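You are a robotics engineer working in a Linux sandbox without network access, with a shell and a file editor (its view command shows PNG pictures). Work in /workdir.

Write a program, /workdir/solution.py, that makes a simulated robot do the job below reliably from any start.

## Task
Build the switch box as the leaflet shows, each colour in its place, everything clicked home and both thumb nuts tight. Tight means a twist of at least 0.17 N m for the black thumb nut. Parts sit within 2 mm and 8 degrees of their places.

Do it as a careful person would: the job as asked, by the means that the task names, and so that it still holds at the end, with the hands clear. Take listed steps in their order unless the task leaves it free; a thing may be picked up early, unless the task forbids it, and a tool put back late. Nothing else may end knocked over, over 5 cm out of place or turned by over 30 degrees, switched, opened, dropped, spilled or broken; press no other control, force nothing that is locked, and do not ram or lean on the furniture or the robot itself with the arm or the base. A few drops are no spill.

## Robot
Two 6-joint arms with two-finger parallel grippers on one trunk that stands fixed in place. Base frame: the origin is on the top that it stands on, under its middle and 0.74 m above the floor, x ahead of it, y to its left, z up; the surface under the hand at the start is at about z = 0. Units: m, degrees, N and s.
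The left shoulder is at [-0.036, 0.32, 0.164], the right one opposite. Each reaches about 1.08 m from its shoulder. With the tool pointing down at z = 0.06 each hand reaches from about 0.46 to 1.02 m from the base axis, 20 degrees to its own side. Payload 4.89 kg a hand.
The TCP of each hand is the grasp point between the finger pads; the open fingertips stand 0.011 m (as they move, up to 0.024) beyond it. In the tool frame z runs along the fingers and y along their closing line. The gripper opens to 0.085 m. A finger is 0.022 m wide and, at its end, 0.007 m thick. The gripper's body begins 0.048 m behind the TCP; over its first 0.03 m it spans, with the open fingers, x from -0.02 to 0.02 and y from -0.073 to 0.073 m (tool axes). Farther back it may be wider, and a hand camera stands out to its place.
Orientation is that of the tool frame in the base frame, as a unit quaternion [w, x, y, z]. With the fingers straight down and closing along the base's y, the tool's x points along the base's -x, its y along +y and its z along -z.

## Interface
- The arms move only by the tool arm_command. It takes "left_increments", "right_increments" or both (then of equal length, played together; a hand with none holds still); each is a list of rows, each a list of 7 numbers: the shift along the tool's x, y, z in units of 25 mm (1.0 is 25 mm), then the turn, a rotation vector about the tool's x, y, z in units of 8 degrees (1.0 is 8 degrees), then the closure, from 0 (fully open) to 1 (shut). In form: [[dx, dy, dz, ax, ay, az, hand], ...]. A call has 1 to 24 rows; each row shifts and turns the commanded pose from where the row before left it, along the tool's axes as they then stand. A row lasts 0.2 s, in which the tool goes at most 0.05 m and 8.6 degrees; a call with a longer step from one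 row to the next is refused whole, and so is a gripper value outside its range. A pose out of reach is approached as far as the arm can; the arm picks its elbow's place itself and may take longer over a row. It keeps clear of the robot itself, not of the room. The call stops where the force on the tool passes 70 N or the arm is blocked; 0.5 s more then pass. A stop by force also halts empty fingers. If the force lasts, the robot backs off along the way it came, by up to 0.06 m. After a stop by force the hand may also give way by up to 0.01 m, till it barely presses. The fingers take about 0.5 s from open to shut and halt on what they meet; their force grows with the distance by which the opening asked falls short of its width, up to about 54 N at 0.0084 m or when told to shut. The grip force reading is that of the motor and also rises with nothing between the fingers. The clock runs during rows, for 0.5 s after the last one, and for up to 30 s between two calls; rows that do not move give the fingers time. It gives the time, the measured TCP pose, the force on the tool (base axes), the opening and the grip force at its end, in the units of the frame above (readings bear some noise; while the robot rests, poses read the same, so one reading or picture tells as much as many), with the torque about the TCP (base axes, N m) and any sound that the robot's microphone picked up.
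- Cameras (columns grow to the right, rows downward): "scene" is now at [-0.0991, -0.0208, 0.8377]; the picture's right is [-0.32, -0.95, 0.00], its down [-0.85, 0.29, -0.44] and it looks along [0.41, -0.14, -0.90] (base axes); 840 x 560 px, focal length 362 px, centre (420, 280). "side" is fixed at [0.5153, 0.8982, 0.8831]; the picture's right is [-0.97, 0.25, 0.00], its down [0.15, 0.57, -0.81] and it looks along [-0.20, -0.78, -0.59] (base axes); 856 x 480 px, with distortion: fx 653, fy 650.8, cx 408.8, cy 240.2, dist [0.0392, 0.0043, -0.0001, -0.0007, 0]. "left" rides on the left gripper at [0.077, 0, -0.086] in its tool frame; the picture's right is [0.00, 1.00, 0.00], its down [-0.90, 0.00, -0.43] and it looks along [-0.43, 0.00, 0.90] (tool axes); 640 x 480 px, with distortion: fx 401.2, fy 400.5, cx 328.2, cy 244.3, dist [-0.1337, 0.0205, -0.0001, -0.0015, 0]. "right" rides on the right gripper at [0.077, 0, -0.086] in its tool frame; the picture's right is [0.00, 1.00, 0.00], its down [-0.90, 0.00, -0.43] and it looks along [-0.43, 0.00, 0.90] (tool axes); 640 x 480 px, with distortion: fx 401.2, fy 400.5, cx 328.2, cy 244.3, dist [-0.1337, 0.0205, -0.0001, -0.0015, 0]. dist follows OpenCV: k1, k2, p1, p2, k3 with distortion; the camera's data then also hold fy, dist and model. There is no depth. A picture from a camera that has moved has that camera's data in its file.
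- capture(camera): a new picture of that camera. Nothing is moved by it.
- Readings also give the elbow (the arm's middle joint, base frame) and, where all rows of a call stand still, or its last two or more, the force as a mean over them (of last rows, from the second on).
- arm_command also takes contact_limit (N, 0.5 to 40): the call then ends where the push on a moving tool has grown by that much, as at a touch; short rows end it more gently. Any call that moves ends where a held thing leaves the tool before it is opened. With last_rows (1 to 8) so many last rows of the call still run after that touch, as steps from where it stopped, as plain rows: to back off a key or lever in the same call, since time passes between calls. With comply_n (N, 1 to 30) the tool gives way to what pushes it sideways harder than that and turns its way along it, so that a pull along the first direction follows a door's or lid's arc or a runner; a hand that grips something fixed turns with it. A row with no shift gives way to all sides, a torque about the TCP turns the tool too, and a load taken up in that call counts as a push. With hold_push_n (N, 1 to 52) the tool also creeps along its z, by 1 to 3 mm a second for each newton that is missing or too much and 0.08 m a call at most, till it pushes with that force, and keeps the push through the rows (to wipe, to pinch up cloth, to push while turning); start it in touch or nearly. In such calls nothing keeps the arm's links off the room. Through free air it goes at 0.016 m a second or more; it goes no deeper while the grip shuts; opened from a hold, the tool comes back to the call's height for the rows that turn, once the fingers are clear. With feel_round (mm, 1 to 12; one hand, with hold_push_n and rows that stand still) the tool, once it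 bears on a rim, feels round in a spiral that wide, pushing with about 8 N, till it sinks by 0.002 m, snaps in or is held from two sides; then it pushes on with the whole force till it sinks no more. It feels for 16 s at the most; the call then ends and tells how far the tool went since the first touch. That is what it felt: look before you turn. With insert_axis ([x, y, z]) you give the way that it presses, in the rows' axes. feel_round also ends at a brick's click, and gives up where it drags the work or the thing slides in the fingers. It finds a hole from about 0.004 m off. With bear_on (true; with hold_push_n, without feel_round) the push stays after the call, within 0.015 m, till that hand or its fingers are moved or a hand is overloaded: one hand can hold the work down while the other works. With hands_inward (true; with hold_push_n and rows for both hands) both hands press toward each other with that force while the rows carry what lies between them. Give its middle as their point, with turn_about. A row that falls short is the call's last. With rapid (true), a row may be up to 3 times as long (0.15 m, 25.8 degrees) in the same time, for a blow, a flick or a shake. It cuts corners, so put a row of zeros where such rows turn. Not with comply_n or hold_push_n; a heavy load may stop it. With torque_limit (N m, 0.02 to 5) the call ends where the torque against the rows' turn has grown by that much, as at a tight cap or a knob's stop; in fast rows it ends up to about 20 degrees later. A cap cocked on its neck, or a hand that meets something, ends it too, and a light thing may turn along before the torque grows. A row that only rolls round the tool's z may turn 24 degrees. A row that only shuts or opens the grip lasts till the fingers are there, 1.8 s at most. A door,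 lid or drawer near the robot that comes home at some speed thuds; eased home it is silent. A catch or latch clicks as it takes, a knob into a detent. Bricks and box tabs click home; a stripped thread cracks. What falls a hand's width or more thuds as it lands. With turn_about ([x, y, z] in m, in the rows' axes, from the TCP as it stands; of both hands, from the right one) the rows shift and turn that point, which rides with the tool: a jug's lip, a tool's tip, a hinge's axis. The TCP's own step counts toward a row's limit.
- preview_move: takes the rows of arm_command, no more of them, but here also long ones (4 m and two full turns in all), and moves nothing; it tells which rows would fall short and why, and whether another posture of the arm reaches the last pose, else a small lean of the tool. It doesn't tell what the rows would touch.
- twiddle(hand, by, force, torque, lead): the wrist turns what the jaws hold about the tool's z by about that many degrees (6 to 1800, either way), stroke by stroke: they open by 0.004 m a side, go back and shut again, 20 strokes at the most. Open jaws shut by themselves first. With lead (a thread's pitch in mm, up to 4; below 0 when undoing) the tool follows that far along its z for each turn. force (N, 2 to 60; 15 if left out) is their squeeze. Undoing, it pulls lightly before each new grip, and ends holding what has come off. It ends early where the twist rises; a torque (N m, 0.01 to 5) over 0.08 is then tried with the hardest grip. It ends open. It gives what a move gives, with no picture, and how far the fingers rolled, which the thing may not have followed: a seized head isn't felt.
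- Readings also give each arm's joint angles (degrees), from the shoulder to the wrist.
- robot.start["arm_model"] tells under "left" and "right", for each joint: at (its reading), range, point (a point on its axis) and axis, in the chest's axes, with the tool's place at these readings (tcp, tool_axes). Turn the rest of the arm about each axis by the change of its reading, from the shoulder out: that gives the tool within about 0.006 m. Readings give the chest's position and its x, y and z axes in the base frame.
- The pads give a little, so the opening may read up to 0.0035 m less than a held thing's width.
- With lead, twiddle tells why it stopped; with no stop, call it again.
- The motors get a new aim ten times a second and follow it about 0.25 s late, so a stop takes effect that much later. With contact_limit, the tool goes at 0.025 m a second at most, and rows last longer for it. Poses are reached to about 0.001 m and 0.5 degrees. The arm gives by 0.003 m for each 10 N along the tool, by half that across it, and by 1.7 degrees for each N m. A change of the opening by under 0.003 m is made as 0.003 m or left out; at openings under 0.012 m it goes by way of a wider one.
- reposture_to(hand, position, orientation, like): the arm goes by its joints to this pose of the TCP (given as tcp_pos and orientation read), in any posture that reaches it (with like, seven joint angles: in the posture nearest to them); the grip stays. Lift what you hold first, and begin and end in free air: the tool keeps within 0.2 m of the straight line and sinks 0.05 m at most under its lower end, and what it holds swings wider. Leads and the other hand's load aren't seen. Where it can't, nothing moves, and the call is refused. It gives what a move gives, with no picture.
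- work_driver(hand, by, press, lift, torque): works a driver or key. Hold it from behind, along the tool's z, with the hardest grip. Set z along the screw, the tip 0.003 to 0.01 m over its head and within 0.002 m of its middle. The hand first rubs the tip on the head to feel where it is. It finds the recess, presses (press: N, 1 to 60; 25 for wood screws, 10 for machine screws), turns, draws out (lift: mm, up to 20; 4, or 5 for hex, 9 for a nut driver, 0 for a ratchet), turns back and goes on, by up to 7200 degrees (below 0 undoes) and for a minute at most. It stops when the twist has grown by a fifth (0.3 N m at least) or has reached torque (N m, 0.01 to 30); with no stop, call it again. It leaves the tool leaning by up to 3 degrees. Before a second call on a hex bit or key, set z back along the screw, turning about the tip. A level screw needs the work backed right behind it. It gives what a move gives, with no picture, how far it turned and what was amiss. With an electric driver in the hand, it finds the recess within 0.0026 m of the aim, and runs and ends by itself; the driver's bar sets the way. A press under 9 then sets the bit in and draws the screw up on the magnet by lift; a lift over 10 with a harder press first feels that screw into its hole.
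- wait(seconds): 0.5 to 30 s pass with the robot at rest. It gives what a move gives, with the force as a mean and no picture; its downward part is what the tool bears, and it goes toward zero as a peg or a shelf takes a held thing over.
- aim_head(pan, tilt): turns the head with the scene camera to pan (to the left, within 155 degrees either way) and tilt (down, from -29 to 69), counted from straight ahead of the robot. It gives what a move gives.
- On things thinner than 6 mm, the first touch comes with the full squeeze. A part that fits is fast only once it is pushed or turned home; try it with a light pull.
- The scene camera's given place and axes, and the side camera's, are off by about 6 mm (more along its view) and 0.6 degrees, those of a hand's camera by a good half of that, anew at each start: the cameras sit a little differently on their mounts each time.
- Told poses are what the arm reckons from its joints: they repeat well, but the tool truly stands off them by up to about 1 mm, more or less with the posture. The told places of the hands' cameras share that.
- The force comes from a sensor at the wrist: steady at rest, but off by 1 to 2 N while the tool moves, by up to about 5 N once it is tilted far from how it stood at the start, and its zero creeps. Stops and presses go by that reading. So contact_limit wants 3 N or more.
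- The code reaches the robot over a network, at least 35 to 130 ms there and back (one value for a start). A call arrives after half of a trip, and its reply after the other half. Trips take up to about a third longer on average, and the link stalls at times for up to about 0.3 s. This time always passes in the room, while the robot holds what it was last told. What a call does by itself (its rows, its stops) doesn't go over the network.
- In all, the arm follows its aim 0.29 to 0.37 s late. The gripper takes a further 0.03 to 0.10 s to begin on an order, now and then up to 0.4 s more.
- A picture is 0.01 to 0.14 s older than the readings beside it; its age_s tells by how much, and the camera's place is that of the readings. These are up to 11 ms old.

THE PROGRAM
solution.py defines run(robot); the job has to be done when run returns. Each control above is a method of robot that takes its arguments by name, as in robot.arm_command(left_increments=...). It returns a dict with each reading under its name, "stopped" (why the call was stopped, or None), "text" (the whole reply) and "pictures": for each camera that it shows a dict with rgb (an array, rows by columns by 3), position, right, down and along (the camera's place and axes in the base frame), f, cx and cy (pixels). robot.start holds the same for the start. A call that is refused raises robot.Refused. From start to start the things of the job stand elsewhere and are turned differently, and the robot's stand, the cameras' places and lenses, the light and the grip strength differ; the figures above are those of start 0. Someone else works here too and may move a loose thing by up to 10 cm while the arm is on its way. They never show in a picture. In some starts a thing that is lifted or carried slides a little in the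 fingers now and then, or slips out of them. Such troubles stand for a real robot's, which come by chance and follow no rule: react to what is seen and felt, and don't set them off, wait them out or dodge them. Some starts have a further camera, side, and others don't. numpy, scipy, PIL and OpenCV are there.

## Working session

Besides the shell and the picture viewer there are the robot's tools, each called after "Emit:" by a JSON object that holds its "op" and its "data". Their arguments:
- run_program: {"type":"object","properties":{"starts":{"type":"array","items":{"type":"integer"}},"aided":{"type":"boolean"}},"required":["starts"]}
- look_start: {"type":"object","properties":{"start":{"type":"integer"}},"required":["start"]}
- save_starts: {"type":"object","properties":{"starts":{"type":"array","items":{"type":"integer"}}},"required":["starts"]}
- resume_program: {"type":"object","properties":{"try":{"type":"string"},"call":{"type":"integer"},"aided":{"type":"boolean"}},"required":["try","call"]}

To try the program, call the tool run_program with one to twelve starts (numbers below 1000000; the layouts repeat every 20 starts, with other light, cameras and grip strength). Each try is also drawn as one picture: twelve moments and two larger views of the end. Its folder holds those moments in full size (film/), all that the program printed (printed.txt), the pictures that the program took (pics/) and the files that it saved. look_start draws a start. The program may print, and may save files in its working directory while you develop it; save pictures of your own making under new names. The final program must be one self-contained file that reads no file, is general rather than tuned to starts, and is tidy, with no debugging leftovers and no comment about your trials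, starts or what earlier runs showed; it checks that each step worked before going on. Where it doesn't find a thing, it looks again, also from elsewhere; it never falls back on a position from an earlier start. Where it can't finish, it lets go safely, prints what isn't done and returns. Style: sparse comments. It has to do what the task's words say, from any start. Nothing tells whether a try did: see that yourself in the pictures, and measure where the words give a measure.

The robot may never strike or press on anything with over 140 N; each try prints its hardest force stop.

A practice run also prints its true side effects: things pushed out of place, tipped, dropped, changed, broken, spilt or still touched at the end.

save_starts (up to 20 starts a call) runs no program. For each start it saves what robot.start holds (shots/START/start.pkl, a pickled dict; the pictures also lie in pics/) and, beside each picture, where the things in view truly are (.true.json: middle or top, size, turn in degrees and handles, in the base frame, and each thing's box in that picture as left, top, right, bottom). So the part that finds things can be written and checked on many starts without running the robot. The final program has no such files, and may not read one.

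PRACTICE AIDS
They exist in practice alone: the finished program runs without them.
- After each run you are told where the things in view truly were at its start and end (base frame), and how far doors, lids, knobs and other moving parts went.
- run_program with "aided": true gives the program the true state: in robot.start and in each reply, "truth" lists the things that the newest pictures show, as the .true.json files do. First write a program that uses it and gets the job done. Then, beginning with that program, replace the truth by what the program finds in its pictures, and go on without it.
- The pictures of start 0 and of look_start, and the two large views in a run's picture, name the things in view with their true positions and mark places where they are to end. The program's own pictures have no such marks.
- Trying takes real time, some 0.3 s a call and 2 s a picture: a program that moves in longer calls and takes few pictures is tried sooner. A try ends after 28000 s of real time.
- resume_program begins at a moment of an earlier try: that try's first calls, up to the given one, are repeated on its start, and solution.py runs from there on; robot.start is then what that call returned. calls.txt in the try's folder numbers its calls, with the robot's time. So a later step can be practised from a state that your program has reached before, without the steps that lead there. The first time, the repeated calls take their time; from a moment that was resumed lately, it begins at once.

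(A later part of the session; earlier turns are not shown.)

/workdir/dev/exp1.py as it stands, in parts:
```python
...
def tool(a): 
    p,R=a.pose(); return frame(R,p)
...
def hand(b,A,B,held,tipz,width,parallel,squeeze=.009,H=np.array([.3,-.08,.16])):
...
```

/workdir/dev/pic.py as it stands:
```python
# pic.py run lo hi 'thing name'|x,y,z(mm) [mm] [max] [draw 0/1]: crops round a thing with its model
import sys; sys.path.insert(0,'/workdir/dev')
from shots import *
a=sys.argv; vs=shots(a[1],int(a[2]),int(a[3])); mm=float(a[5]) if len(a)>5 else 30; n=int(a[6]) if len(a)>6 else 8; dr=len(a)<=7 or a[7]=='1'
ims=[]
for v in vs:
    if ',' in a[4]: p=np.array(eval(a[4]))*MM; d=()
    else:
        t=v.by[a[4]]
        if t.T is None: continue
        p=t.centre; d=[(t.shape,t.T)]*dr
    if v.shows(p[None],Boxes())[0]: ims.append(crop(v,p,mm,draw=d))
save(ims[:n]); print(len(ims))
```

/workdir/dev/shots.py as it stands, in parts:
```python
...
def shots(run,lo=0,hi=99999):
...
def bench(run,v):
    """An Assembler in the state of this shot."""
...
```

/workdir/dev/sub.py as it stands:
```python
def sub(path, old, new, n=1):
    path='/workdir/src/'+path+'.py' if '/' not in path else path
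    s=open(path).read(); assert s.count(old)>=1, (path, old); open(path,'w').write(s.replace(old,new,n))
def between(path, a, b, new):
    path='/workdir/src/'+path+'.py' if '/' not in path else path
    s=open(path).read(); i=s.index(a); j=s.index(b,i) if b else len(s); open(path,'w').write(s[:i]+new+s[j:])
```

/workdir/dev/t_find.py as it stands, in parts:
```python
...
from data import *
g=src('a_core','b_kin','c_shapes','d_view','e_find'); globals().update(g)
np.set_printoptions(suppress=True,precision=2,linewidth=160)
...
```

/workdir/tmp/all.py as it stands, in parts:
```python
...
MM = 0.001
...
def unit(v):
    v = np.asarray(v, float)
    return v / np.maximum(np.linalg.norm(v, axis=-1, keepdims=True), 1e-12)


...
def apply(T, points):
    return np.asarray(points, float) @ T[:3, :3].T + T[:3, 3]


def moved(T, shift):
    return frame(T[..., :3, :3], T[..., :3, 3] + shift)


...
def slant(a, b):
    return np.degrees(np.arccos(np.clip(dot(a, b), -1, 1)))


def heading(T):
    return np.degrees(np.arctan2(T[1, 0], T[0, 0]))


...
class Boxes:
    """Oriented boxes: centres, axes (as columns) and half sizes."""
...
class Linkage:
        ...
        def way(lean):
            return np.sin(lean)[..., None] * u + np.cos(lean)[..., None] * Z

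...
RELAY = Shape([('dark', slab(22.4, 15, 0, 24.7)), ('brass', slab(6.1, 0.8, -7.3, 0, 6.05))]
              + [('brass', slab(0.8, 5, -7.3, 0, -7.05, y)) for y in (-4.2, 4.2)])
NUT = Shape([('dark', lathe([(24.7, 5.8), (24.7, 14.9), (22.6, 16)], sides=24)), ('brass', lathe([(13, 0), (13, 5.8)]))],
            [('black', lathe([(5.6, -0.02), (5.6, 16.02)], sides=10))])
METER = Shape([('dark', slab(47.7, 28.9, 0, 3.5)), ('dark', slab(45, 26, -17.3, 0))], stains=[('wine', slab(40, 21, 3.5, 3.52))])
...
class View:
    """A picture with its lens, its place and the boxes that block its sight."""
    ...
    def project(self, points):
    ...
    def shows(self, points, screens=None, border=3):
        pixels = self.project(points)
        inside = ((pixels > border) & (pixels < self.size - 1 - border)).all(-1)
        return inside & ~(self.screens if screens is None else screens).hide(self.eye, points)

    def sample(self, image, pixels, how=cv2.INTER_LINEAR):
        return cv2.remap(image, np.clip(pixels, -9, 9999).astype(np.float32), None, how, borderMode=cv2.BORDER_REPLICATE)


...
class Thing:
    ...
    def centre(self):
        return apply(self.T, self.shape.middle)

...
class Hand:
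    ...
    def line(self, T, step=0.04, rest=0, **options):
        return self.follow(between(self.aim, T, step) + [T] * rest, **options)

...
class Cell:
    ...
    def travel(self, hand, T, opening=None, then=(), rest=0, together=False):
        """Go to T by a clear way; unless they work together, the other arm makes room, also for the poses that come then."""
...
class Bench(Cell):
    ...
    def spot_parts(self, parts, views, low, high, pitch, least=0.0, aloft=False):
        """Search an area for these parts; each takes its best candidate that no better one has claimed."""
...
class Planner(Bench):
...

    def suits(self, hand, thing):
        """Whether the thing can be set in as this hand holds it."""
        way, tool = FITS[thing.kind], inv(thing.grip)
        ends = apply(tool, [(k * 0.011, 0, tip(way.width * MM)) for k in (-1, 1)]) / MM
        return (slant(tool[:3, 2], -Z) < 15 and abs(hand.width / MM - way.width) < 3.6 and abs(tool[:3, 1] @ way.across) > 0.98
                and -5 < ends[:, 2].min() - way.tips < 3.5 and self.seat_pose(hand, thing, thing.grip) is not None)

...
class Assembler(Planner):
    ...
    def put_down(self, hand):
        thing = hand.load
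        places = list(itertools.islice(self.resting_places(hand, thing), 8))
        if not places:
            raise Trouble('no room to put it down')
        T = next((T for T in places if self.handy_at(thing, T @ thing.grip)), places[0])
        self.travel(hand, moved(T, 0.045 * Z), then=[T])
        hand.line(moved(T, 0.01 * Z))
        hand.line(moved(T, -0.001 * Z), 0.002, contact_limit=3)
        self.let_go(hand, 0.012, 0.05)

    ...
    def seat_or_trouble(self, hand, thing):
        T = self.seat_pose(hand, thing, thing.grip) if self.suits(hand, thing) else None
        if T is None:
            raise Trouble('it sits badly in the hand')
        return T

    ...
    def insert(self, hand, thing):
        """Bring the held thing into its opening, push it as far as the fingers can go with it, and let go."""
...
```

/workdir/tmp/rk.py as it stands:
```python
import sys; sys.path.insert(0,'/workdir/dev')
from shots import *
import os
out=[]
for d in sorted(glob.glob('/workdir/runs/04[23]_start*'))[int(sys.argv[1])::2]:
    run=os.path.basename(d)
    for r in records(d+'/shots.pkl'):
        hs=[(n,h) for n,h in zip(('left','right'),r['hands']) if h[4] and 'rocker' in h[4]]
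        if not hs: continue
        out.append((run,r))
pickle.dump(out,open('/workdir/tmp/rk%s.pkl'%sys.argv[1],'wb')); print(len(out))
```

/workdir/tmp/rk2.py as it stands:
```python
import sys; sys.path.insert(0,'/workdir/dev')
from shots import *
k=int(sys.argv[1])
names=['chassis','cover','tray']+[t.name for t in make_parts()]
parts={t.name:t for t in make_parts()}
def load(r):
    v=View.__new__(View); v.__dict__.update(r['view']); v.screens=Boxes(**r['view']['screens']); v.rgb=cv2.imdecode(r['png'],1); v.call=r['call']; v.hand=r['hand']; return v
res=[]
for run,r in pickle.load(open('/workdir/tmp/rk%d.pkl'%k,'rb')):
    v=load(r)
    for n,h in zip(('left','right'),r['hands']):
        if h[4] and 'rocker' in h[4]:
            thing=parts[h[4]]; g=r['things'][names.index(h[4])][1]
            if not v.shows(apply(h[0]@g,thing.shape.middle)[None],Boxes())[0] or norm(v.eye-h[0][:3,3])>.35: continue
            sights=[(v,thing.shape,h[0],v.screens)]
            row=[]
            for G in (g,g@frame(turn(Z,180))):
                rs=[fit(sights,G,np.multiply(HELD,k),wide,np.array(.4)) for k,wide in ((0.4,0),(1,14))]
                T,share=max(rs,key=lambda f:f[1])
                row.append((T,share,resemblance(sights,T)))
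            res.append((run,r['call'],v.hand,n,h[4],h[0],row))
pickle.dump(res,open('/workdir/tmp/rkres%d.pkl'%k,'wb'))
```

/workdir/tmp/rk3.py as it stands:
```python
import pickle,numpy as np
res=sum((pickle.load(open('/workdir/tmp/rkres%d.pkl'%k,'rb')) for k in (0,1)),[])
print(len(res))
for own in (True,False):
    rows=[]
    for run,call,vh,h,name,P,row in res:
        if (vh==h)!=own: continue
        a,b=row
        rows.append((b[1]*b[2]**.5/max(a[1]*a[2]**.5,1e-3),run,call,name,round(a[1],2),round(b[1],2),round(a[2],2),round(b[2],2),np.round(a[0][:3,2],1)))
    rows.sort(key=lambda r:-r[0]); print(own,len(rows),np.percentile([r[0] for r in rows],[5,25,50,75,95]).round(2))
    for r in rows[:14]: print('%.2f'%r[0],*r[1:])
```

```bash
cd /workdir && export OMP_NUM_THREADS=1 OPENBLAS_NUM_THREADS=1; sed -n 603p runs/043_start130/log.txt; python3 tmp/g.py 043_start130 1081 1088; python3 dev/pic.py 043_start130 1077 1093 'blue rocker' 35 8; sed -n '/def choose/,$p' src/h_grasp.py
```

```text
2072.4 #1086    ! stopped in row 1 (right hand): the force on the tool passed its limit at 70 N (the readings are from after the stop); the commande
1081 left [258.9, 48.9, 139.9] F [ 0.1  1.3 -0.7] w 33.2 j6 20.6
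1084 left [226.2, 169.6, 371.5] F [ 1.  -0.3 -1.2] w 33.2 j6 20.4
1085 right [287.3, -24.6, 74.0] F [-0.9 -0.5 -0.5] w 18.4 j6 -58.3
1086 right [288.0, -25.5, 40.2] F [-0.9 -0.5 -0.5] w 0.0 j6 -58.2
1087 right [287.3, -17.1, 89.7] F [-0.5 -0.7 -0.2] w 0.0 j6 -57.5
1088 right [342.8, -102.9, 323.5] F [-0.9  0.4 -0.1] w 0.0 j6 -57.8
5
    def choose(self, thing, grips, widths, scores, tight=False):
        """Of these grips those that a hand can take where the thing lies, the best first."""
        room, scores = self.obstacles(thing), scores + 0.15 * self.setbacks * self.random.normal(size=len(scores))
        solid, T = room.widened(0.001) + TABLE, thing.T @ inv(grips)
        options = []
        for width in set(widths):
            which = np.flatnonzero(widths == width)
            for spare, bonus in ((0.025 if width > 0.05 else 0.011, 0), (0.005, -0.5))[tight:]:
                body = gripper(width) + gripper(min(width + spare, 0.085))
                gaps = np.minimum(body.room(T[which], solid, 0.001), body.room(backed(T[which], 0.02), solid, 0.001))
                near = body.room(T[which], room, 0.006)
                for hand in self.hands:
                    q = hand.linkage.inverse(T[which])
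                    costs = effort(q, hand.joints) / 400 + 3 * np.maximum(0.35 - norm(T[which, :2, 3] - hand.linkage.base[:2]), 0)
                    options += [(scores[k] + bonus + 30 * n - cost, Pick(hand, grips[k], width, min(width + spare, 0.085)))
                                for k, gap, n, cost in zip(which, gaps, near, costs) if gap > 0.0002 and np.isfinite(cost)]
                which = which[gaps <= 0.0002]
                if not len(which):
                    break
        failed = collections.Counter()
        for _, pick in sorted(options, key=lambda option: -option[0]):
            key = pick.hand, pick.grip[:3, :3].round(2).tobytes()
            if failed[key] < 3 and self.reachable(pick.hand, thing.T @ inv(pick.grip), gripper(pick.opening), room, tight):
                yield pick
            failed[key] += 1

    def side_grips(self, thing, tilt, lines=(X, Y)):
        """Grips from above for a thing as it lies, tilted so far about the closing line; with their widths and areas."""
        T = thing.T
        up, lowest = T[2, :3], thing.lowest
        out = []
        for line, lean in itertools.product(lines, {tilt, -tilt}):
            if abs(line @ up) < 0.6:
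                R = turn(line, lean) @ axes(cross(up, line), line)[:, [1, 2, 0]]
                R = R if R[:, 2] @ up < 0 else R * [-1, 1, -1]
                offsets = np.arange(-1, 1, 0.04) * (thing.shape.radius + 0.006)
                tips = thing.shape.middle + offsets[:, None] * R[:, 0]
                spare = apply(T, tips)[:, 2] - lowest - 0.0004 - abs(up @ R) @ (0.011, 0.0075 + thing.shape.size @ line / 2, 0)
                backs = np.array([0, 1, 2.5, 5, 8, 12, 16]) * MM * max(1, thing.shape.radius / 0.04)
                tips = (tips + (spare / -(up @ R[:, 2]) - backs[:, None])[..., None] * R[:, 2]).reshape(-1, 3)
                width, area = pinch(thing, R, tips)
                depth = tips @ R[:, 2] - (thing.shape.points @ R[:, 2]).min()
                good = (area > 7e-6) & (width < 0.07) & (depth < 0.036)
                tools = frame(R, tips[good] - tip(width[good])[:, None] * R[:, 2])
                out += [(inv(tools @ frame(turn(Z, roll))), width[good], area[good]) for roll in (0, 180)]
        return [np.concatenate(column) for column in zip(*out)] if out else (np.zeros((0, 4, 4)), np.zeros(0), np.zeros(0))

    def plan(self, thing, steepest=30):
        """A pick that leads to the seat at once or by way of the other hand."""
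        if thing.round:
            thing.T = squared(thing, thing.T, cross(Z, thing.T[:3, 2]))
        if thing.T[2, 2] > 0.75:
            depths = (0.0035, 0) if thing.kind in ('fuse', 'relay') else (0,)
            finals = np.array([moved(grip, -depth * Z) for grip in final_grips(thing, 15) for depth in depths])
            scores = -abs((thing.T @ inv(finals))[:, 2, 1]) - 200 * finals[:, 2, 3]
            for pick in self.choose(thing, finals, np.full(len(finals), FITS[thing.kind].width * MM), scores):
                if self.seat_pose(pick.hand, thing, pick.grip) is not None:
                    return pick
        for tilt in range(0, steepest + 1, 15) if thing is not self.cover else ():
            grips, widths, areas = self.side_grips(thing, tilt)
            gaps = np.full(len(grips), -1.0)
            for width, final in itertools.product(set(widths), final_grips(thing)):
                gaps[widths == width] = np.maximum(gaps[widths == width], room_between(thing, grips[widths == width], width, final))
            good = gaps > 0.0012
            for pick in itertools.islice(self.choose(thing, grips[good], widths[good], (np.log(areas) + 150 * gaps)[good]), 9):
                if self.meeting(pick.hand, thing, pick.grip, pick.width):
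                    return pick
        return None

    def any_pick(self, thing):
        """The best pick there is: failing a planned one, a firm one for moving the thing elsewhere."""
        if pick := self.plan(thing):
            return pick
        ways = [(X, Y), (Z,)][:1 + (thing.kind != 'rocker')]
        for lines, tilt in itertools.product(ways, (0, 15, 30, 45)):
            grips, widths, areas = self.side_grips(thing, tilt, lines)
            for pick in self.choose(thing, grips, widths, np.log(areas) - 30 * abs(grips[:, 0] @ [*thing.shape.middle, 1])):
                return pick
        # Beside the foot of an arm, the robot's own guard lets only fingers in that lean far out.
        feet = [hand.linkage.base for hand in self.hands if norm((hand.linkage.base - thing.centre)[:2]) < 0.15]
        for foot, tilt, lines in itertools.product(feet, (55, 45), ways):
            grips, widths, areas = self.side_grips(thing, tilt, lines)
            for pick in self.choose(thing, grips, widths, np.log(areas) + 400 * norm((thing.T @ inv(grips))[:, :2, 3] - foot[:2]), True):
                return pick
        return None

    def meeting(self, giver, thing, grip, width, least=0.0011):
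        """Where the other hand can take over: the giver's pose and the taker's grip, or None."""
        taker, room = giver.other, self.obstacles(thing)
        held, empty = gripper(width + 0.01), gripper(FITS[thing.kind].width * MM + 0.012)
        options = []
        for final in final_grips(thing):
            gap = room_between(thing, grip[None], width, final)[0]
            if gap > least and self.seat_pose(taker, thing, final) is not None:
                relative = grip @ inv(final)
                toward = -giver.linkage.side * Y + self.random.normal(size=(2000, 3)) * [0.5, 0, 0.2]
                R = axes(self.random.normal(size=toward.shape), toward) @ axes(X + 0.37 * Y, Z - relative[:3, 2] + 1e-3 * Y).T
                places = self.random.uniform((0.18, -0.25, 0.09), (0.42, 0.25, 0.3), toward.shape)
                T = frame(R, places - R @ grip[:3, 3])
                mine, theirs, back = giver.linkage.inverse(T), taker.linkage.inverse(T @ relative), taker.linkage.inverse(backed(T @ relative, 0.06))
                costs = (effort(mine, giver.joints) + effort(back, taker.joints) + 0 * theirs[:, 0] + 1000 * places[:, 2] - 3e4 * gap
                         + 200 * np.maximum(T[:, 2, 2], (T @ relative)[:, 2, 2]) + 150 * over(self.chassis, places, 0.04))
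                options += [(costs[k], T[k], final, mine[k], np.array([theirs[k], back[k]])) for k in np.flatnonzero(np.isfinite(costs))]
        options.sort(key=lambda option: option[0])
        for first in range(0, min(len(options), 480), 40):
            some = options[first:first + 40]
            for (_, T, final, mine, theirs), gap in zip(some, self.free(giver, np.array([option[3] for option in some]), held, room)):
                if gap > 0 and self.free(taker, theirs, empty, room).min() > 0 and self.mutual_gap(taker, theirs, empty, mine, held, False).min() > 0:
                    return T, final
        return None

    def handy_at(self, thing, T):
        """Whether a thing could be picked straight from above if it lay at T."""
        before, thing.T = thing.T, T
        pick, thing.T = self.plan(thing, 0), before
        return pick is not None

    def resting_places(self, hand, thing):
        """Tool poses that stand the held thing on a clear spot of the mat, in one of its steady stances if that can be."""
        room, body = self.obstacles(), gripper(min(hand.width + 0.012, 0.085))
        spots = self.mat.points[ndimage.binary_erosion(self.mat.clear > 0.4, np.ones((9, 9)))]
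        spots = spots[self.random.integers(len(spots), size=500)]
        spots = spots[np.argsort(norm(spots - (0.32, 0, 0)) - 4 * np.minimum(room.distance(spots) - thing.shape.radius, 0.05))[:20]]
        wrist = -thing.grip[2, :3]
        ups = [max((spin[:3, :3] @ stance[2] for spin in spins(thing, 10)), key=wrist.dot) for stance, _, _ in thing.stances] or [Z]
        for up in [up for up in ups if slant(up, wrist) < 55] + [thing.T[2, :3]]:
            for x, y, _ in spots:
                stance = axes(X + 0.37 * Y + 0.2 * Z, up).T
                T = np.array([thing.resting(turn(Z, yaw) @ stance, x, y, 0) for yaw in range(0, 360, 30)]) @ inv(thing.grip)
                sunk = max(-body.room(T[0], TABLE)[0], 0)
                T = moved(T, sunk * Z)
                costs = effort(hand.linkage.inverse(T), hand.joints) + np.where(hand.body().room(T, room) > 0.008, 0, np.nan)
                if sunk < 0.004:
                    yield from itertools.islice((T[k] for k in np.argsort(costs)[:np.isfinite(costs).sum()] if self.reachable(hand, T[k], body, room)), 1)

    def shifts(self, thing, fixed, loose):
        """Where a thing might be slid to, the best way first; a push on its pins would jam it."""
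        boxes, room = thing.shape.boxes, fixed + loose
        core = boxes[boxes.h.min(1) > 0.0009].grown(-0.0009)
        along = heading(min(self.stands(), key=lambda stand: norm(stand.centre - thing.centre)).T)
        shifts = np.array([length * turn(Z, along + a) @ X for length in (0.03, 0.06, 0.09) for a in range(0, 360, 15)])
        path = moved(thing.T, shifts * np.linspace(0.1, 1, 10)[:, None, None] + 0.001 * Z)
        jam, shove = (np.maximum(-core.room(path, boxes).reshape(10, -1).min(0), 0) for boxes in (fixed, loose))
        ends = thing.centre + shifts
        space = np.minimum(room[room.c[:, 2] + room.reach()[:, 2] > thing.centre[2]].distance(ends), 0.06)
        jam += 0.002 * (unit(shifts) @ thing.T[:3, 2] > 0.6)
        costs = 0.3 * norm(shifts) - space + np.maximum(0.16 - norm(ends[:, :2]), 0) + 30 * jam + 5 * shove
        order = np.argsort(costs + 0.01 * min(thing.pushed, 2) * self.random.normal(size=len(costs)))
        handy = sorted(order[:6], key=lambda k: jam[k] > 0 or not self.handy_at(thing, moved(thing.T, shifts[k])))
        return shifts[[*handy, *order[6:]]]

    def pushes(self, thing):
        """Ways to slide a thing into the open with shut fingertips behind it: hand, pose and shift."""
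        room, points, tips = self.obstacles(thing), apply(thing.T, thing.shape.points), gripper(0)[:4]
        fixed = self.obstacles(*[part for part in self.parts if not part.placed]) + MAST
        loose = self.clutter(thing, *self.stands(), *[part for part in self.parts if part.placed])
        own = thing.shape.boxes.at(thing.T)
        for shift in self.shifts(thing, fixed, loose):
            way = unit(shift)
            rear = thing.centre - way * ((thing.centre - points) @ way).max()
            poses, costs = [], []
            for yaw, skew, tilt in itertools.product(range(0, 360, 90), (0, 15, -15), (0, 15, -15, 30, -30)):
                R = axes(cross(Z, way), Z) @ turn(Z, yaw + skew) @ DOWN @ turn(Y, tilt)
                for back, aside, sink in itertools.product((0.011, 0.016, 0.021), np.arange(-3, 4) * 0.003, (0.005, 0)):
                    spot = rear - back * way + aside * cross(Z, way)
                    spot[2] = max(thing.centre[2] - sink, points[:, 2].min() + 0.001) + 0.011 * abs(R[2, 0])
                    poses.append(frame(R, spot - tip(0) * R[:, 2]))
                    costs.append(abs(aside) - sink + 1e-4 * abs(skew) + 3e-4 * abs(tilt))
            T, costs = np.array(poses), np.array(costs)
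            good = (tips.room(T, room + own, 0.003) > 0.0005) & (tips.room(moved(T, way * 0.024), own, 0.003) < -0.002)
            T, costs = T[good], costs[good]
            for share in np.linspace(0, 1, 7):
                gaps = gripper(0).room(moved(T, share * (shift + 0.01 * way)), fixed if share else room + own, 0.004)
                T, costs = T[gaps > 0.0005], (costs - gaps / 2)[gaps > 0.0005]
            for k, hand in itertools.product(np.argsort(costs)[:12], self.hands):
                if all(self.reachable(hand, pose, gripper(0), room) for pose in (T[k], moved(T[k], shift))):
                    yield hand, T[k], shift
```

View /workdir/tmp/m.png

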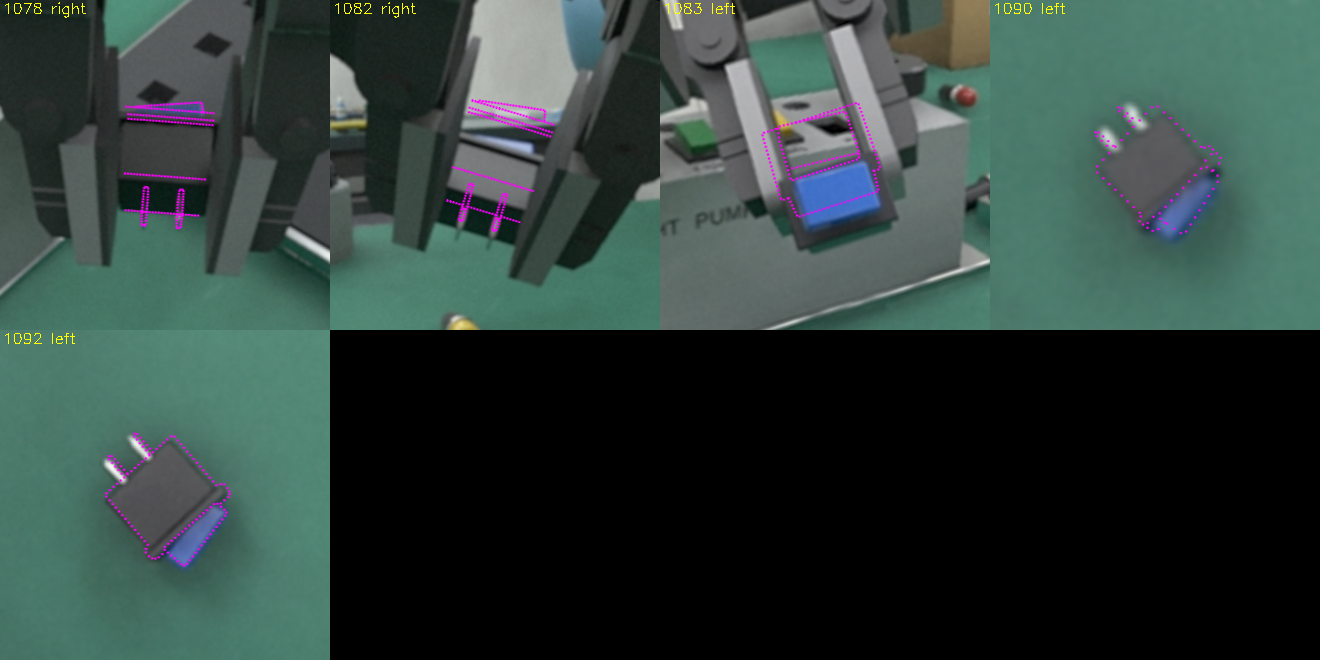

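```bash
cd /workdir && sed -n '1084,1088p' runs/043_start130/calls.txt | cut -c1-600; cat src/f_hand.py
```

```text
1084 2068.7 s arm_command
1085 2071.2 s arm_command
1086 2072.4 s arm_command
1087 2075.1 s arm_command
1088 2077.1 s arm_command


# ---------------------------------------------------------------- moving

# How the arm gives under load: each joint in rad per N m, the tool in m per N.
JOINT_GIVE, ALONG_GIVE, ACROSS_GIVE = np.repeat([0.00025, 0.002], 3), 0.0003, 0.00015


class Hand:
    """One arm: its commanded pose, its grip and its camera."""

    def __init__(self, cell, name):
        start = cell.robot.start
        self.cell, self.name = cell, name
        self.linkage = Linkage(start['arm_model'][name], np.array(start['chest position']))
        self.aim = self.pose
        self.opening = min(self.width, 0.085)
        self.load, self.span, self.zero = None, 0.0, np.zeros(3)
        self.mount, self.mat = MOUNT, None
        self.barred = []

    def read(self, what):
        return np.array(self.cell.last[f'{self.name}_{what}'], float)

    @property
    def pose(self):
        return frame(Rotation.from_quat(np.roll(self.read('orientation'), -1)).as_matrix(), self.read('tcp_pos'))

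    @property
    def width(self):
        return float(self.read('grip_width'))

    @property
    def force(self):
        return self.read('wrist_force')

    @property
    def joints(self):
        return self.read('joint angles')[[0, 1, 3, 4, 5, 6]]

    @property
    def eye(self):
        return (self.pose @ self.mount)[:3, 3]

    @property
    def other(self):
        return next(hand for hand in self.cell.hands if hand is not self)

    def balks_at(self, T):
        """Whether the arm has lately failed to get to a pose like this."""
        return any(norm((T - pose)[:3, 3]) < 0.02 and angle(T[:3, :3], pose[:3, :3]) < 12 for pose in self.barred)

    def body(self):
        own = gripper(self.width)
        return own + self.load.shape.boxes.at(self.load.grip) if self.load else own

    def take(self, thing, T):
        """Count the thing at T as held by this hand."""
        self.other.load = None if self.other.load is thing else self.other.load
        self.load, self.span, thing.grip = thing, self.width, inv(self.pose) @ T

    def leave(self):
        """Count the load as standing where it is now."""
        if self.load:
            self.load.T, self.load.grip, self.load = self.pose @ self.load.grip, None, None

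    def follow(self, poses, **options):
        """Play one row for each pose; returns why it was stopped, if it was."""
        closure = float(np.clip(1 - self.opening / 0.085, 0, 1))
        for first in range(0, len(poses), 24):
            chain = [self.aim, *poses[first:first + 24]]
            rows = [increment(a, b) + [closure] for a, b in zip(chain, chain[1:])]
            stopped = self.cell.call('arm_command', **{self.name + '_increments': rows}, **options)
            if norm((self.pose - chain[-1])[:3, 3]) > 0.006 + 0.0005 * norm(self.force):
                stopped = stopped or 'it fell short'
            self.aim = self.pose if stopped else chain[-1]
            for hand in self.cell.hands:
                if hand.load and hand.width < 0.0015:
                    hand.leave()
                    raise Trouble('it slipped out of the fingers')
            if stopped:
                return stopped
        return None

    def line(self, T, step=0.04, rest=0, **options):
        return self.follow(between(self.aim, T, step) + [T] * rest, **options)

    def rise(self, by, step=0.04, **options):
        return self.line(moved(self.aim, by * Z), step, **options)

    def rest(self, rows=2, **options):
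        return self.follow([self.aim] * rows, **options)

    def settle(self, T, **options):
        """Go to T, counting from where the hand is measured to be."""
        self.aim = self.pose
        return self.line(T, **options)

    def push(self, change):
        """Shift the aim so that the force on the tool changes by so much while it is held in place."""
        q, z = self.joints, self.pose[:3, 2]
        T = self.linkage.forward(q)
        levers = (self.linkage.forward(q + 0.01 * np.eye(6)) - T)[:, :3, 3] / np.radians(0.01)
        bent = self.linkage.forward(q - np.degrees(JOINT_GIVE * (levers @ change))) @ inv(T)
        return self.line(moved(bent @ self.aim, -ACROSS_GIVE * change - (ALONG_GIVE - ACROSS_GIVE) * (change @ z) * z), 0.002)

    def grip(self, opening):
        self.opening = opening
        self.rest(1)
        return self.width

    def screens(self, q, width):
        """The parts of the robot that may block this hand's camera."""
        out = gripper(width).grown(0.001).at(self.linkage.forward(q)) + gripper(self.other.width).at(self.other.pose) + MAST[3:]
        for hand, posture, links in ((self, q, 6), (self.other, self.other.joints, 9)):
            places, radii, link = hand.linkage.balls(posture)
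            out += Boxes(places, np.tile(np.eye(3), (len(radii), 1, 1)), np.outer(radii.clip(0, 0.075), [0.85] * 3))[link < links]
        return out

    def picture(self):
        self.cell.call('capture', camera=self.name)
        view = View(self.cell.last['pictures'][self.name], self.pose @ self.mount)
        view.hand, view.tool, view.width = self, self.pose, self.width
        own = gripper(self.width).grown(0.001).at(self.pose)
        view.screens = own + self.screens(self.joints, self.width)[len(own):]
        view.mat = view.mat if self.mat is None else self.mat
        return view

    def calibrate(self, views):
        """Find how the camera sits on its mount from the fingertips in its pictures."""
        sights = []
        for view in views:
            h, t = view.width / 2 / MM, tip(view.width) / MM
            knuckles = Boxes.spans([[-13, 8, k * (h + 0.6), k * (h + 20), t - 50, t - 36] for k in (-1, 1)])
            view.T = MOUNT
            sights.append((view, pads(view.width), np.eye(4), gripper(view.width)[4:].grown(-0.002) + knuckles))
        best = 0.0
        for shift in 0.0015 * np.r_[[0 * X], np.eye(3), -np.eye(3)]:
            T, share = fit(sights, frame(p=shift), (2.5, 2.5, 3.5, 0.35, 0.35, 0.35), 28, reaches=(3, 2.5, 2, 1.5, 1, 1, 1))
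            if share > best:
                best, self.mount = share, inv(T) @ MOUNT
            if best > 0.75:
                break
        self.mat = mat_colour(views)
        for view in views:
            view.T, view.mat = view.tool @ self.mount, self.mat
        return best


def increment(Ta, Tb):
    step = inv(Ta) @ Tb
    return [float(v) for v in (*step[:3, 3] / 0.025, *np.degrees(logm(step[:3, :3])) / 8)]


def between(Ta, Tb, step=0.04):
    spin = logm(Ta[:3, :3].T @ Tb[:3, :3])
    shift = Tb[:3, 3] - Ta[:3, 3]
    n = max(1, int(np.ceil(max(norm(shift) / step, np.degrees(norm(spin)) / 8) - 1e-6)))
    return [frame(Ta[:3, :3] @ expm(spin * k / n), Ta[:3, 3] + shift * k / n) for k in range(1, n + 1)]


def strung(corners, step):
    return np.concatenate([np.linspace(a, b, int(abs(b - a).max() / step) + 2) for a, b in zip(corners, corners[1:])])


def effort(q, start):
    return norm((q - start) * [1.5, 1.5, 1, 0.7, 0.7, 0.4])


PARKED = np.array([[swing, lean, bend, lean + bend, 90, 0] for swing in (-70, -105, -45, -20, 5, 30, 55, 85)
                   for lean, bend in ((-38, 96), (-30, 108), (-12, 104), (-12, 70)) if swing < 60 or lean < -20], float)


class Cell:
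    """Both arms and what stands round them."""

    def __init__(self, robot):
        self.robot, self.last = robot, robot.start
        self.hands = [Hand(self, 'left'), Hand(self, 'right')]
        self.furniture = Boxes.spans([[400, 700, -900, 900, 0, 145], [480, 700, -400, 900, 0, 270], [660, 900, -1500, 1500, 0, 1500]])
        self.things = []
        self.random = np.random.default_rng(1)
        self.snapped, self.setbacks = False, 0

    def call(self, name, **arguments):
        try:
            reply = getattr(self.robot, name)(**arguments)
        except self.robot.Refused as refusal:
            raise Trouble(f'{name} was refused: {refusal}') from None
        self.last = {**self.last, **reply}
        self.snapped |= any(word in line for line in reply['text'].splitlines() if line.startswith('heard') for word in ('snap', 'click'))
        return reply.get('stopped')

    def unbar(self):
        for hand in self.hands:
            hand.barred = []

    def clutter(self, *skip):
        """The boxes of all things that are not in a hand."""
        return sum((t.shape.boxes.at(t.T) for t in self.things if t.T is not None and t.grip is None and t not in skip), Boxes())

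    def obstacles(self, *skip):
        return self.furniture + self.clutter(*skip)

    def arm_gap(self, hand, q, body, room):
        """Spare room of the links and of the hand against the robot's own parts, for each posture."""
        places, radii, link = hand.linkage.balls(q)
        T = hand.linkage.forward(q)
        tall = room[room.c[:, 2] + room.reach()[:, 2] > 0.04] + BLANKET + MAST
        gap = (tall.distance(places[:, link > 2]) - radii[link > 2]).min(1) - 0.012
        gap = np.minimum(gap, body.room(T, MAST) - 0.008)
        for near, far in ((link < 4, link > 5), (link == 5, link == 8)):
            apart = norm(places[:, near, None] - places[:, None, far]) - radii[near, None] - radii[far]
            gap = np.minimum(gap, apart.min((1, 2)) - 0.008)
        local = (places[:, link < 6] - T[:, None, :3, 3]) @ T[:, :3, :3]
        return np.minimum(gap, (body.distance(local) - radii[link < 6]).min(1) - 0.016)

    def mutual_gap(self, hand, q, body, still, still_body, hands=True):
        """Spare room against the other arm in the posture still."""
        places, radii, _ = hand.linkage.balls(q)
        theirs = hand.other.linkage.balls(still)[0]
        their_boxes = still_body.at(hand.other.linkage.forward(still))
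        T = hand.linkage.forward(q)
        local = (theirs - T[:, None, :3, 3]) @ T[:, :3, :3]
        gap = (norm(places[:, :, None] - theirs) - radii[:, None] - radii).min((1, 2)) - 0.025
        gap = np.minimum(gap, (their_boxes.distance(places) - radii).min(1) - 0.015)
        gap = np.minimum(gap, (body.distance(local) - radii).min(1) - 0.015)
        return np.minimum(gap, body.room(T, their_boxes) - 0.012) if hands else gap

    def free(self, hand, q, body, room, still=None):
        """Spare room for travelling through these postures."""
        gap = np.minimum(body.room(hand.linkage.forward(q), room + BLANKET) - 0.012, self.arm_gap(hand, q, body, room))
        return gap if still is None else np.minimum(gap, self.mutual_gap(hand, q, body, still, hand.other.body()))

    def route(self, hand, goal, body, tries):
        """Postures that lead to the goal without coming nearer to anything than the ends are."""
        start, room, still = hand.joints, self.obstacles(), hand.other.joints
        ends = np.minimum(self.free(hand, np.array([start, goal]), body, room, still), 0) - 0.001

        def passable(corners):
            for step in (12, 2):
                q = strung(corners, step)
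                fade = [np.clip(1.5 - abs(q - end).max(1) / 10, 0, 1) for end in (start, goal)]
                if (self.free(hand, q, body, room, still) < np.minimum(ends[0] * fade[0], ends[1] * fade[1])).any():
                    return False
            return True

        def raised(q, up, back=0.0):
            return hand.linkage.inverse(moved(backed(hand.linkage.forward(q), back), up * Z))

        middle = (start + goal) / 2
        for vias in ([], [raised(middle, 0.05)], [raised(start, 0, 0.05), raised(goal, 0, 0.05)], [raised(middle, 0.15)],
                     [raised(start, 0.08, 0.04), raised(goal, 0.08, 0.04)]):
            if np.isfinite(vias).all() and passable([start, *vias, goal]):
                return [*vias, goal]
        trees = [[start]], [[goal]]
        for k in range(tries):
            grown, other = trees[k % 2], trees[1 - k % 2]
            branch = grown[self.random.integers(len(grown))]
            q = raised(branch[-1] + self.random.normal(size=6) * [15, 15, 15, 15, 10, 25] - [0, 8, 0, 0, 0, 0], 0)
            if np.isfinite(q).all() and passable([branch[-1], q]):
                grown.append([*branch, q])
                nearest = min(other, key=lambda twig: effort(twig[-1], q))
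                if passable([q, nearest[-1]]):
                    return [*grown[-1], *nearest[::-1]][::-1 if k % 2 else 1][1:]
        return None

    def drive(self, hand, corners, rest=0):
        """Follow a path of postures with rows of the longest allowed length; tells whether the hand got there."""
        path = hand.linkage.forward(strung([hand.joints, *corners], 0.25))
        rows, last = [], hand.aim
        for before, now in zip(path, path[1:]):
            if norm(now[:3, 3] - last[:3, 3]) > 0.047 or angle(now[:3, :3], last[:3, :3]) > 8.3:
                rows.append(before)
                last = before
        hand.follow(rows + [path[-1]] * (1 + rest))
        if norm(hand.pose[:3, 3] - hand.aim[:3, 3]) > 0.002 or angle(hand.pose[:3, :3], hand.aim[:3, :3]) > 1:
            hand.rest()
            hand.aim = hand.pose
        arrived = norm(hand.pose[:3, 3] - path[-1, :3, 3]) < 0.005 and angle(hand.pose[:3, :3], path[-1, :3, :3]) < 2
        if not arrived:
            self.unwind(hand)
        return arrived

    def unwind(self, hand):
        """Take the roomiest posture close by, so that the robot's own guard lets the arm move again."""
        steps = self.random.normal(size=(200, 6)) * [2, 2, 2, 5, 5, 5]
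        gaps = [self.free(hand, hand.joints + k * steps, hand.body(), self.obstacles(), hand.other.joints) for k in (0.25, 0.5, 1)]
        ends = hand.linkage.forward(hand.joints + steps)
        hand.line(ends[np.argmax(np.sum(gaps, 0) - np.isnan(hand.linkage.inverse(ends)[:, 0]))], 0.02, contact_limit=8)

    def step_aside(self, hand, postures, body, needs=(0.05, 0.01, -0.012)):
        """Move this arm out of the way of the other one's postures."""
        start = hand.joints
        spots = sorted(PARKED + [0, 0, 0, 0, 0, np.clip(start[5], -150, 150)], key=lambda q: effort(q, start))
        gaps = np.array([self.mutual_gap(hand.other, postures, body, q, hand.body(), False) for q in spots])
        gaps = np.where(gaps > gaps.max(0) - 0.002, 1, gaps).min(1)
        for need in needs:
            for q in [q for q, gap in zip(spots, gaps) if gap > need][:3]:
                if corners := self.route(hand, q, hand.body(), 60):
                    return self.drive(hand, corners)
        return False

    def make_room(self, hand, postures, body):
        """Get the other arm clear of these postures; tells whether it is."""
        other = hand.other
        return self.mutual_gap(hand, postures, body, other.joints, other.body()).min() > 0.005 or self.step_aside(other, postures, body)

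    def travel(self, hand, T, opening=None, then=(), rest=0, together=False):
        """Go to T by a clear way; unless they work together, the other arm makes room, also for the poses that come then."""
        postures = hand.linkage.inverse(np.array([T, *then]))
        if not np.isfinite(postures).all():
            raise Trouble('out of reach')
        body = hand.body() if opening is None else hand.body() + gripper(opening)
        if not together and not self.make_room(hand, postures, body):
            self.step_aside(hand, PARKED[:24], hand.other.body())
            self.make_room(hand, postures, body)
        for attempt in range(3):
            if corners := self.route(hand, postures[0], body, 160 if attempt or together else 6):
                hand.opening = hand.opening if opening is None else opening
                if self.drive(hand, corners, rest):
                    return
            elif not together:
                self.step_aside(hand.other, np.r_[strung([hand.joints, postures[0]], 8), postures], body, (0.05 + 0.07 * attempt, 0.01, -0.012))
        hand.barred.append(T)
        raise Trouble('no clear way')

    def draw_back(self, hand):
        """Leave close quarters along the fingers or straight up."""
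        body, room, still = hand.body(), self.obstacles(), hand.other.joints
        if self.free(hand, hand.joints[None], body, room, still)[0] < 0:
            ways = np.array([backed(hand.pose, 0.05), moved(hand.pose, 0.05 * Z)])
            ways = ways[np.isfinite(hand.linkage.inverse(ways)[:, 0]) & (ways[:, 2, 3] > hand.pose[2, 3] - 0.02)]
            if len(ways):
                hand.line(ways[0], 0.01, contact_limit=12)

    def park(self):
        for hand in self.hands:
            self.draw_back(hand)
        for hand in self.hands:
            self.step_aside(hand, hand.other.joints[None], hand.other.body())
```

```bash
cd /workdir && export OMP_NUM_THREADS=1 OPENBLAS_NUM_THREADS=1; python3 - <<'EOF'
import sys; sys.path.insert(0,'/workdir/dev')
from sub import *
sub('c_shapes',"for y in (-4.2, 4.2)])\n","for y in (-4.2, 4.2)])\nRELAY.materials[RELAY.normals[:, 2].argmax()] = 'label'\n")
sub('e_find',"    'hole':","    'label': [(0, 0, -1.4), (0, 0, 0.6)],\n    'hole':")
sub('h_grasp','''    def suits(self, hand, thing):
        """Whether the thing can be set in as this hand holds it."""''','''    def suits(self, hand, thing, leeway=0):
        """Whether the thing can be set in as this hand holds it, with so many mm of leeway."""''')
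sub('h_grasp',"slant(tool[:3, 2], -Z) < 15 and","slant(tool[:3, 2], -Z) < 15 + 3 * leeway and")
sub('h_grasp',"-5 < ends[:, 2].min() - way.tips < 3.5 and","-5 - leeway < ends[:, 2].min() - way.tips < 3.5 + leeway and")
sub('i_job',"if self.suits(hand, thing) else None","if self.suits(hand, thing, 1) else None")
sub('i_job','''        self.travel(hand, moved(T, 0.045 * Z), then=[T])
        hand.line(moved(T, 0.01 * Z))
''','''        self.travel(hand, moved(T, 0.045 * Z), then=[T], rest=1)
        hand.line(moved(T, 0.008 * Z), 0.005, contact_limit=5)
''')
EOF
sed -i "s/'rocker' in h\[4\]/sys.argv[2] in h[4]/" tmp/rk.py tmp/rk2.py; sed -i 's#04\[23\]_start#0[34][2367]_start#' tmp/rk.py
(python3 tmp/rk.py 0 relay; python3 tmp/rk2.py 0 relay) & (python3 tmp/rk.py 1 relay; python3 tmp/rk2.py 1 relay); wait; python3 tmp/rk3.py
cat > tmp/s.py <<'EOF'
import sys; sys.path.insert(0,'/workdir/dev')
from shots import *
for v in shots('043_start130',264,269)+shots('043_start130',302,320):
    b=bench('043_start130',v); t=b.by['relay']; v.hand=b.hands[v.hand=='right']
    m,T=b.spot_parts([t],[v],t.centre[:2]-.03,t.centre[:2]+.03,0.001,aloft=True).get(t,(0,t.T))
    print(v.call,round(m,2),T[:3,3]/MM,T[2,:3],heading(T).round(),heading(t.T).round())
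EOF
python3 tmp/s.py
```

```text
173
174
347
True 250 [0.49 0.83 0.92 0.99 1.07]
1.15 036_start93 315 relay 0.67 0.75 0.63 0.67 [-0.  0. -1.]
1.11 043_start116 235 relay 0.73 0.74 0.78 0.95 [-0.  0. -1.]
1.11 043_start116 228 relay 0.79 0.8 0.72 0.87 [-0.  0. -1.]
1.11 036_start85 290 relay 0.7 0.73 0.8 0.91 [-0. -0. -1.]
1.11 042_start117 263 relay 0.6 0.61 0.38 0.43 [-0.  0. -1.]
1.11 037_start91 304 relay 0.85 0.88 0.81 0.93 [-0. -0. -1.]
1.10 043_start139 272 relay 0.78 0.78 0.77 0.93 [-0. -0. -1.]
1.10 042_start104 245 relay 0.88 0.88 0.71 0.86 [ 0. -0. -1.]
1.10 042_start108 253 relay 0.61 0.63 0.78 0.89 [ 0.  0. -1.]
1.09 042_start106 227 relay 0.73 0.74 0.69 0.79 [-0.  0. -1.]
1.09 043_start125 251 relay 0.75 0.76 0.75 0.86 [-0. -0. -1.]
1.08 037_start109 449 relay 0.79 0.8 0.79 0.9 [-0.  0. -1.]
1.07 036_start85 281 relay 0.88 0.88 0.81 0.94 [ 0. -0. -1.]
1.07 037_start109 440 relay 0.7 0.71 0.56 0.63 [ 0.  0. -1.]
False 97 [0.69 0.81 0.99 1.   1.  ]
1.09 042_start102 241 relay 0.71 0.77 0.91 0.92 [-1.  0. -0.]
1.04 043_start112 293 relay 0.72 0.7 0.55 0.62 [-0. -0. -1.]
1.03 043_start125 245 relay 0.79 0.81 0.88 0.87 [ 1.  0. -0.]
1.02 037_start92 297 relay 0.74 0.75 0.84 0.85 [-1.  0.  0.]
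1.00 043_start116 222 relay 0.82 0.83 0.95 0.95 [-1.  0.  0.]
1.00 037_start99 261 relay 0.73 0.73 0.83 0.83 [1. 0. 0.]
1.00 043_start129 278 relay 0.7 0.7 0.89 0.89 [-1.  0.  0.]
1.00 036_start80 263 relay 0.72 0.72 0.85 0.85 [1. 0. 0.]
1.00 042_start119 277 relay 0.75 0.75 0.88 0.88 [ 1. -0. -0.]
1.00 043_start112 279 relay 0.8 0.81 0.86 0.85 [-1. -0.  0.]
1.00 042_start106 221 relay 0.79 0.79 0.79 0.79 [-1. -0. -0.]
1.00 042_start117 245 relay 0.69 0.69 0.95 0.95 [-1. -0. -0.]
1.00 037_start95 315 relay 0.73 0.73 0.82 0.82 [-1.  -0.   0.3]
1.00 042_start120 298 relay 0.79 0.79 0.85 0.85 [ 1.  0. -0.]
264 0.49 [249.56 -13.57   7.34] [-0. -0.  1.] 99.0 -80.0
267 0.45 [250.41 -14.64   7.26] [-0.  0.  1.] 96.0 -80.0
269 0.57 [249.38 -13.61   7.26] [-0. -0.  1.] 99.0 -81.0
302 0.47 [249.41 -13.92   7.34] [-0. -0.  1.] 99.0 99.0
306 0.45 [250.26 -14.82   7.26] [-0. -0.  1.] 103.0 99.0
309 0.2 [ 267.87 -140.58   21.17] [ 0. -0.  1.] 0.0 0.0
311 0.52 [250.06 -13.49   7.31] [-0.  0.  1.] 99.0 100.0
314 0.26 [249.5  -14.58   7.29] [0. 0. 1.] 98.0 100.0
316 0.19 [ 267.75 -142.08   21.19] [ 0. -0.  1.] 0.0 90.0
318 0.56 [249.45 -13.83   7.31] [-0. -0.  1.] 98.0 100.0
```

```bash
cd /workdir && cat > tmp/rk4.py <<'EOF'
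import pickle,numpy as np
res=sum((pickle.load(open('/workdir/tmp/rkres%d.pkl'%k,'rb')) for k in (0,1)),[])
rows=[]
for run,call,vh,h,name,P,row in res:
    a,b=row
    if vh==h or a[0][2,2]>-.9: continue
    rows.append((b[1]*b[2]**.5/max(a[1]*a[2]**.5,1e-3),run,call,name,round(a[1],2),round(b[1],2),round(a[2],2),round(b[2],2)))
rows.sort(key=lambda r:-r[0]); print(np.round([r[0] for r in rows],2))
for r in rows[:5]: print('%.2f'%r[0],*r[1:])
EOF
python3 tmp/rk4.py; python3 dev/pic.py 043_start112 291 294 relay 30 4
```

```text
[1.04 0.97 0.96 0.95 0.93 0.91 0.91 0.91 0.9  0.88 0.87 0.86 0.86 0.85
 0.85 0.85 0.85 0.84 0.83 0.83 0.83 0.81 0.81 0.81 0.81 0.79 0.79 0.78
 0.77 0.77 0.77 0.77 0.77 0.77 0.77 0.75 0.74 0.74 0.74 0.73 0.72 0.7
 0.7  0.69 0.69 0.68 0.63 0.62 0.61]
1.04 043_start112 293 relay 0.72 0.7 0.55 0.62
0.97 036_start88 268 relay 0.67 0.63 0.64 0.69
0.96 043_start134 327 relay 0.65 0.62 0.4 0.42
0.95 036_start84 246 relay 0.67 0.63 0.69 0.71
0.93 043_start139 271 relay 0.57 0.52 0.46 0.46
2
```

View /workdir/tmp/m.png

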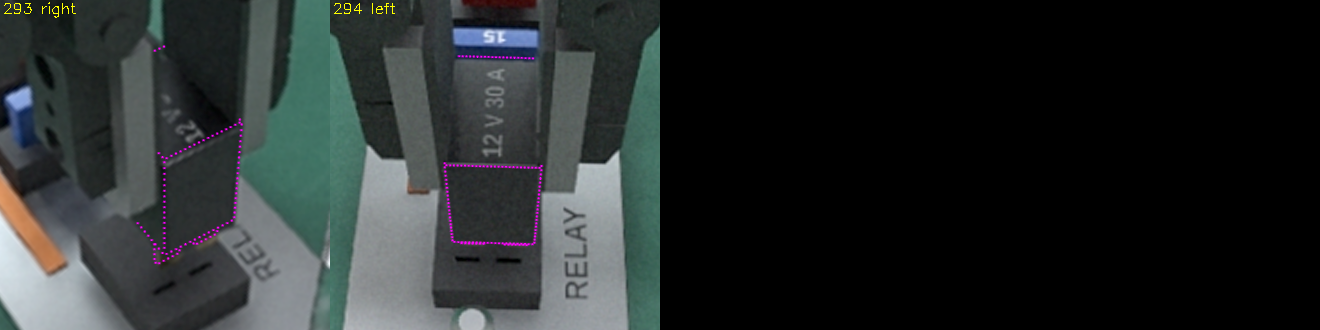

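```bash
cd /workdir && export OMP_NUM_THREADS=1 OPENBLAS_NUM_THREADS=1; cat > tmp/rl.py <<'EOF'
import sys; sys.path.insert(0,'/workdir/dev')
from shots import *
res={(r[0],r[1]):r for k in (0,1) for r in pickle.load(open('/workdir/tmp/rkres%d.pkl'%k,'rb')) if r[2]==r[3] and r[6][0][0][2,2]<-.9}
def load(r):
    v=View.__new__(View); v.__dict__.update(r['view']); v.screens=Boxes(**r['view']['screens']); v.rgb=cv2.imdecode(r['png'],1); return v
faces=[]
for k in (0,1):
    for run,r in pickle.load(open('/workdir/tmp/rk%d.pkl'%k,'rb')):
        if (run,r['call']) in res:
            x=res[run,r['call']]; v=load(r); T=x[5]@x[6][0][0]
            grid = apply(T, np.dstack([*np.meshgrid(np.linspace(-11, 11, 176), np.linspace(5, -5, 80)), np.full((80, 176), 24.7)]) * MM)
            faces.append((run,r['call'],v.sample(v.colour,v.project(grid)).sum(-1),v.shows(grid[8:-8:9, 8:-8:9]).mean(),slant(unit(v.eye - T[:3, 3]), T[:3, 2])))
pickle.dump(faces,open('/workdir/tmp/rl.pkl','wb'))
n=lambda f:np.uint8(255*(f-f.min())/np.ptp(f))
text=np.zeros((80,176),np.uint8); cv2.putText(text,'12 V 30 A',(10,52),0,1.0,255,3)
ims=[n(f[2]) for f in faces[::4][:34]]+[n(np.mean([f[2] for f in faces],0)),text]
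cv2.imwrite('/workdir/tmp/m.png',np.vstack([np.hstack(ims[i:i+6]) for i in range(0,36,6)]))
print(len(faces),np.percentile([f[3] for f in faces],[0,5,50]),np.percentile([f[4] for f in faces],[0,50,100]))
EOF
python3 tmp/rl.py
```

```text
153 [1. 1. 1.] [29.7  32.37 38.3 ]
```

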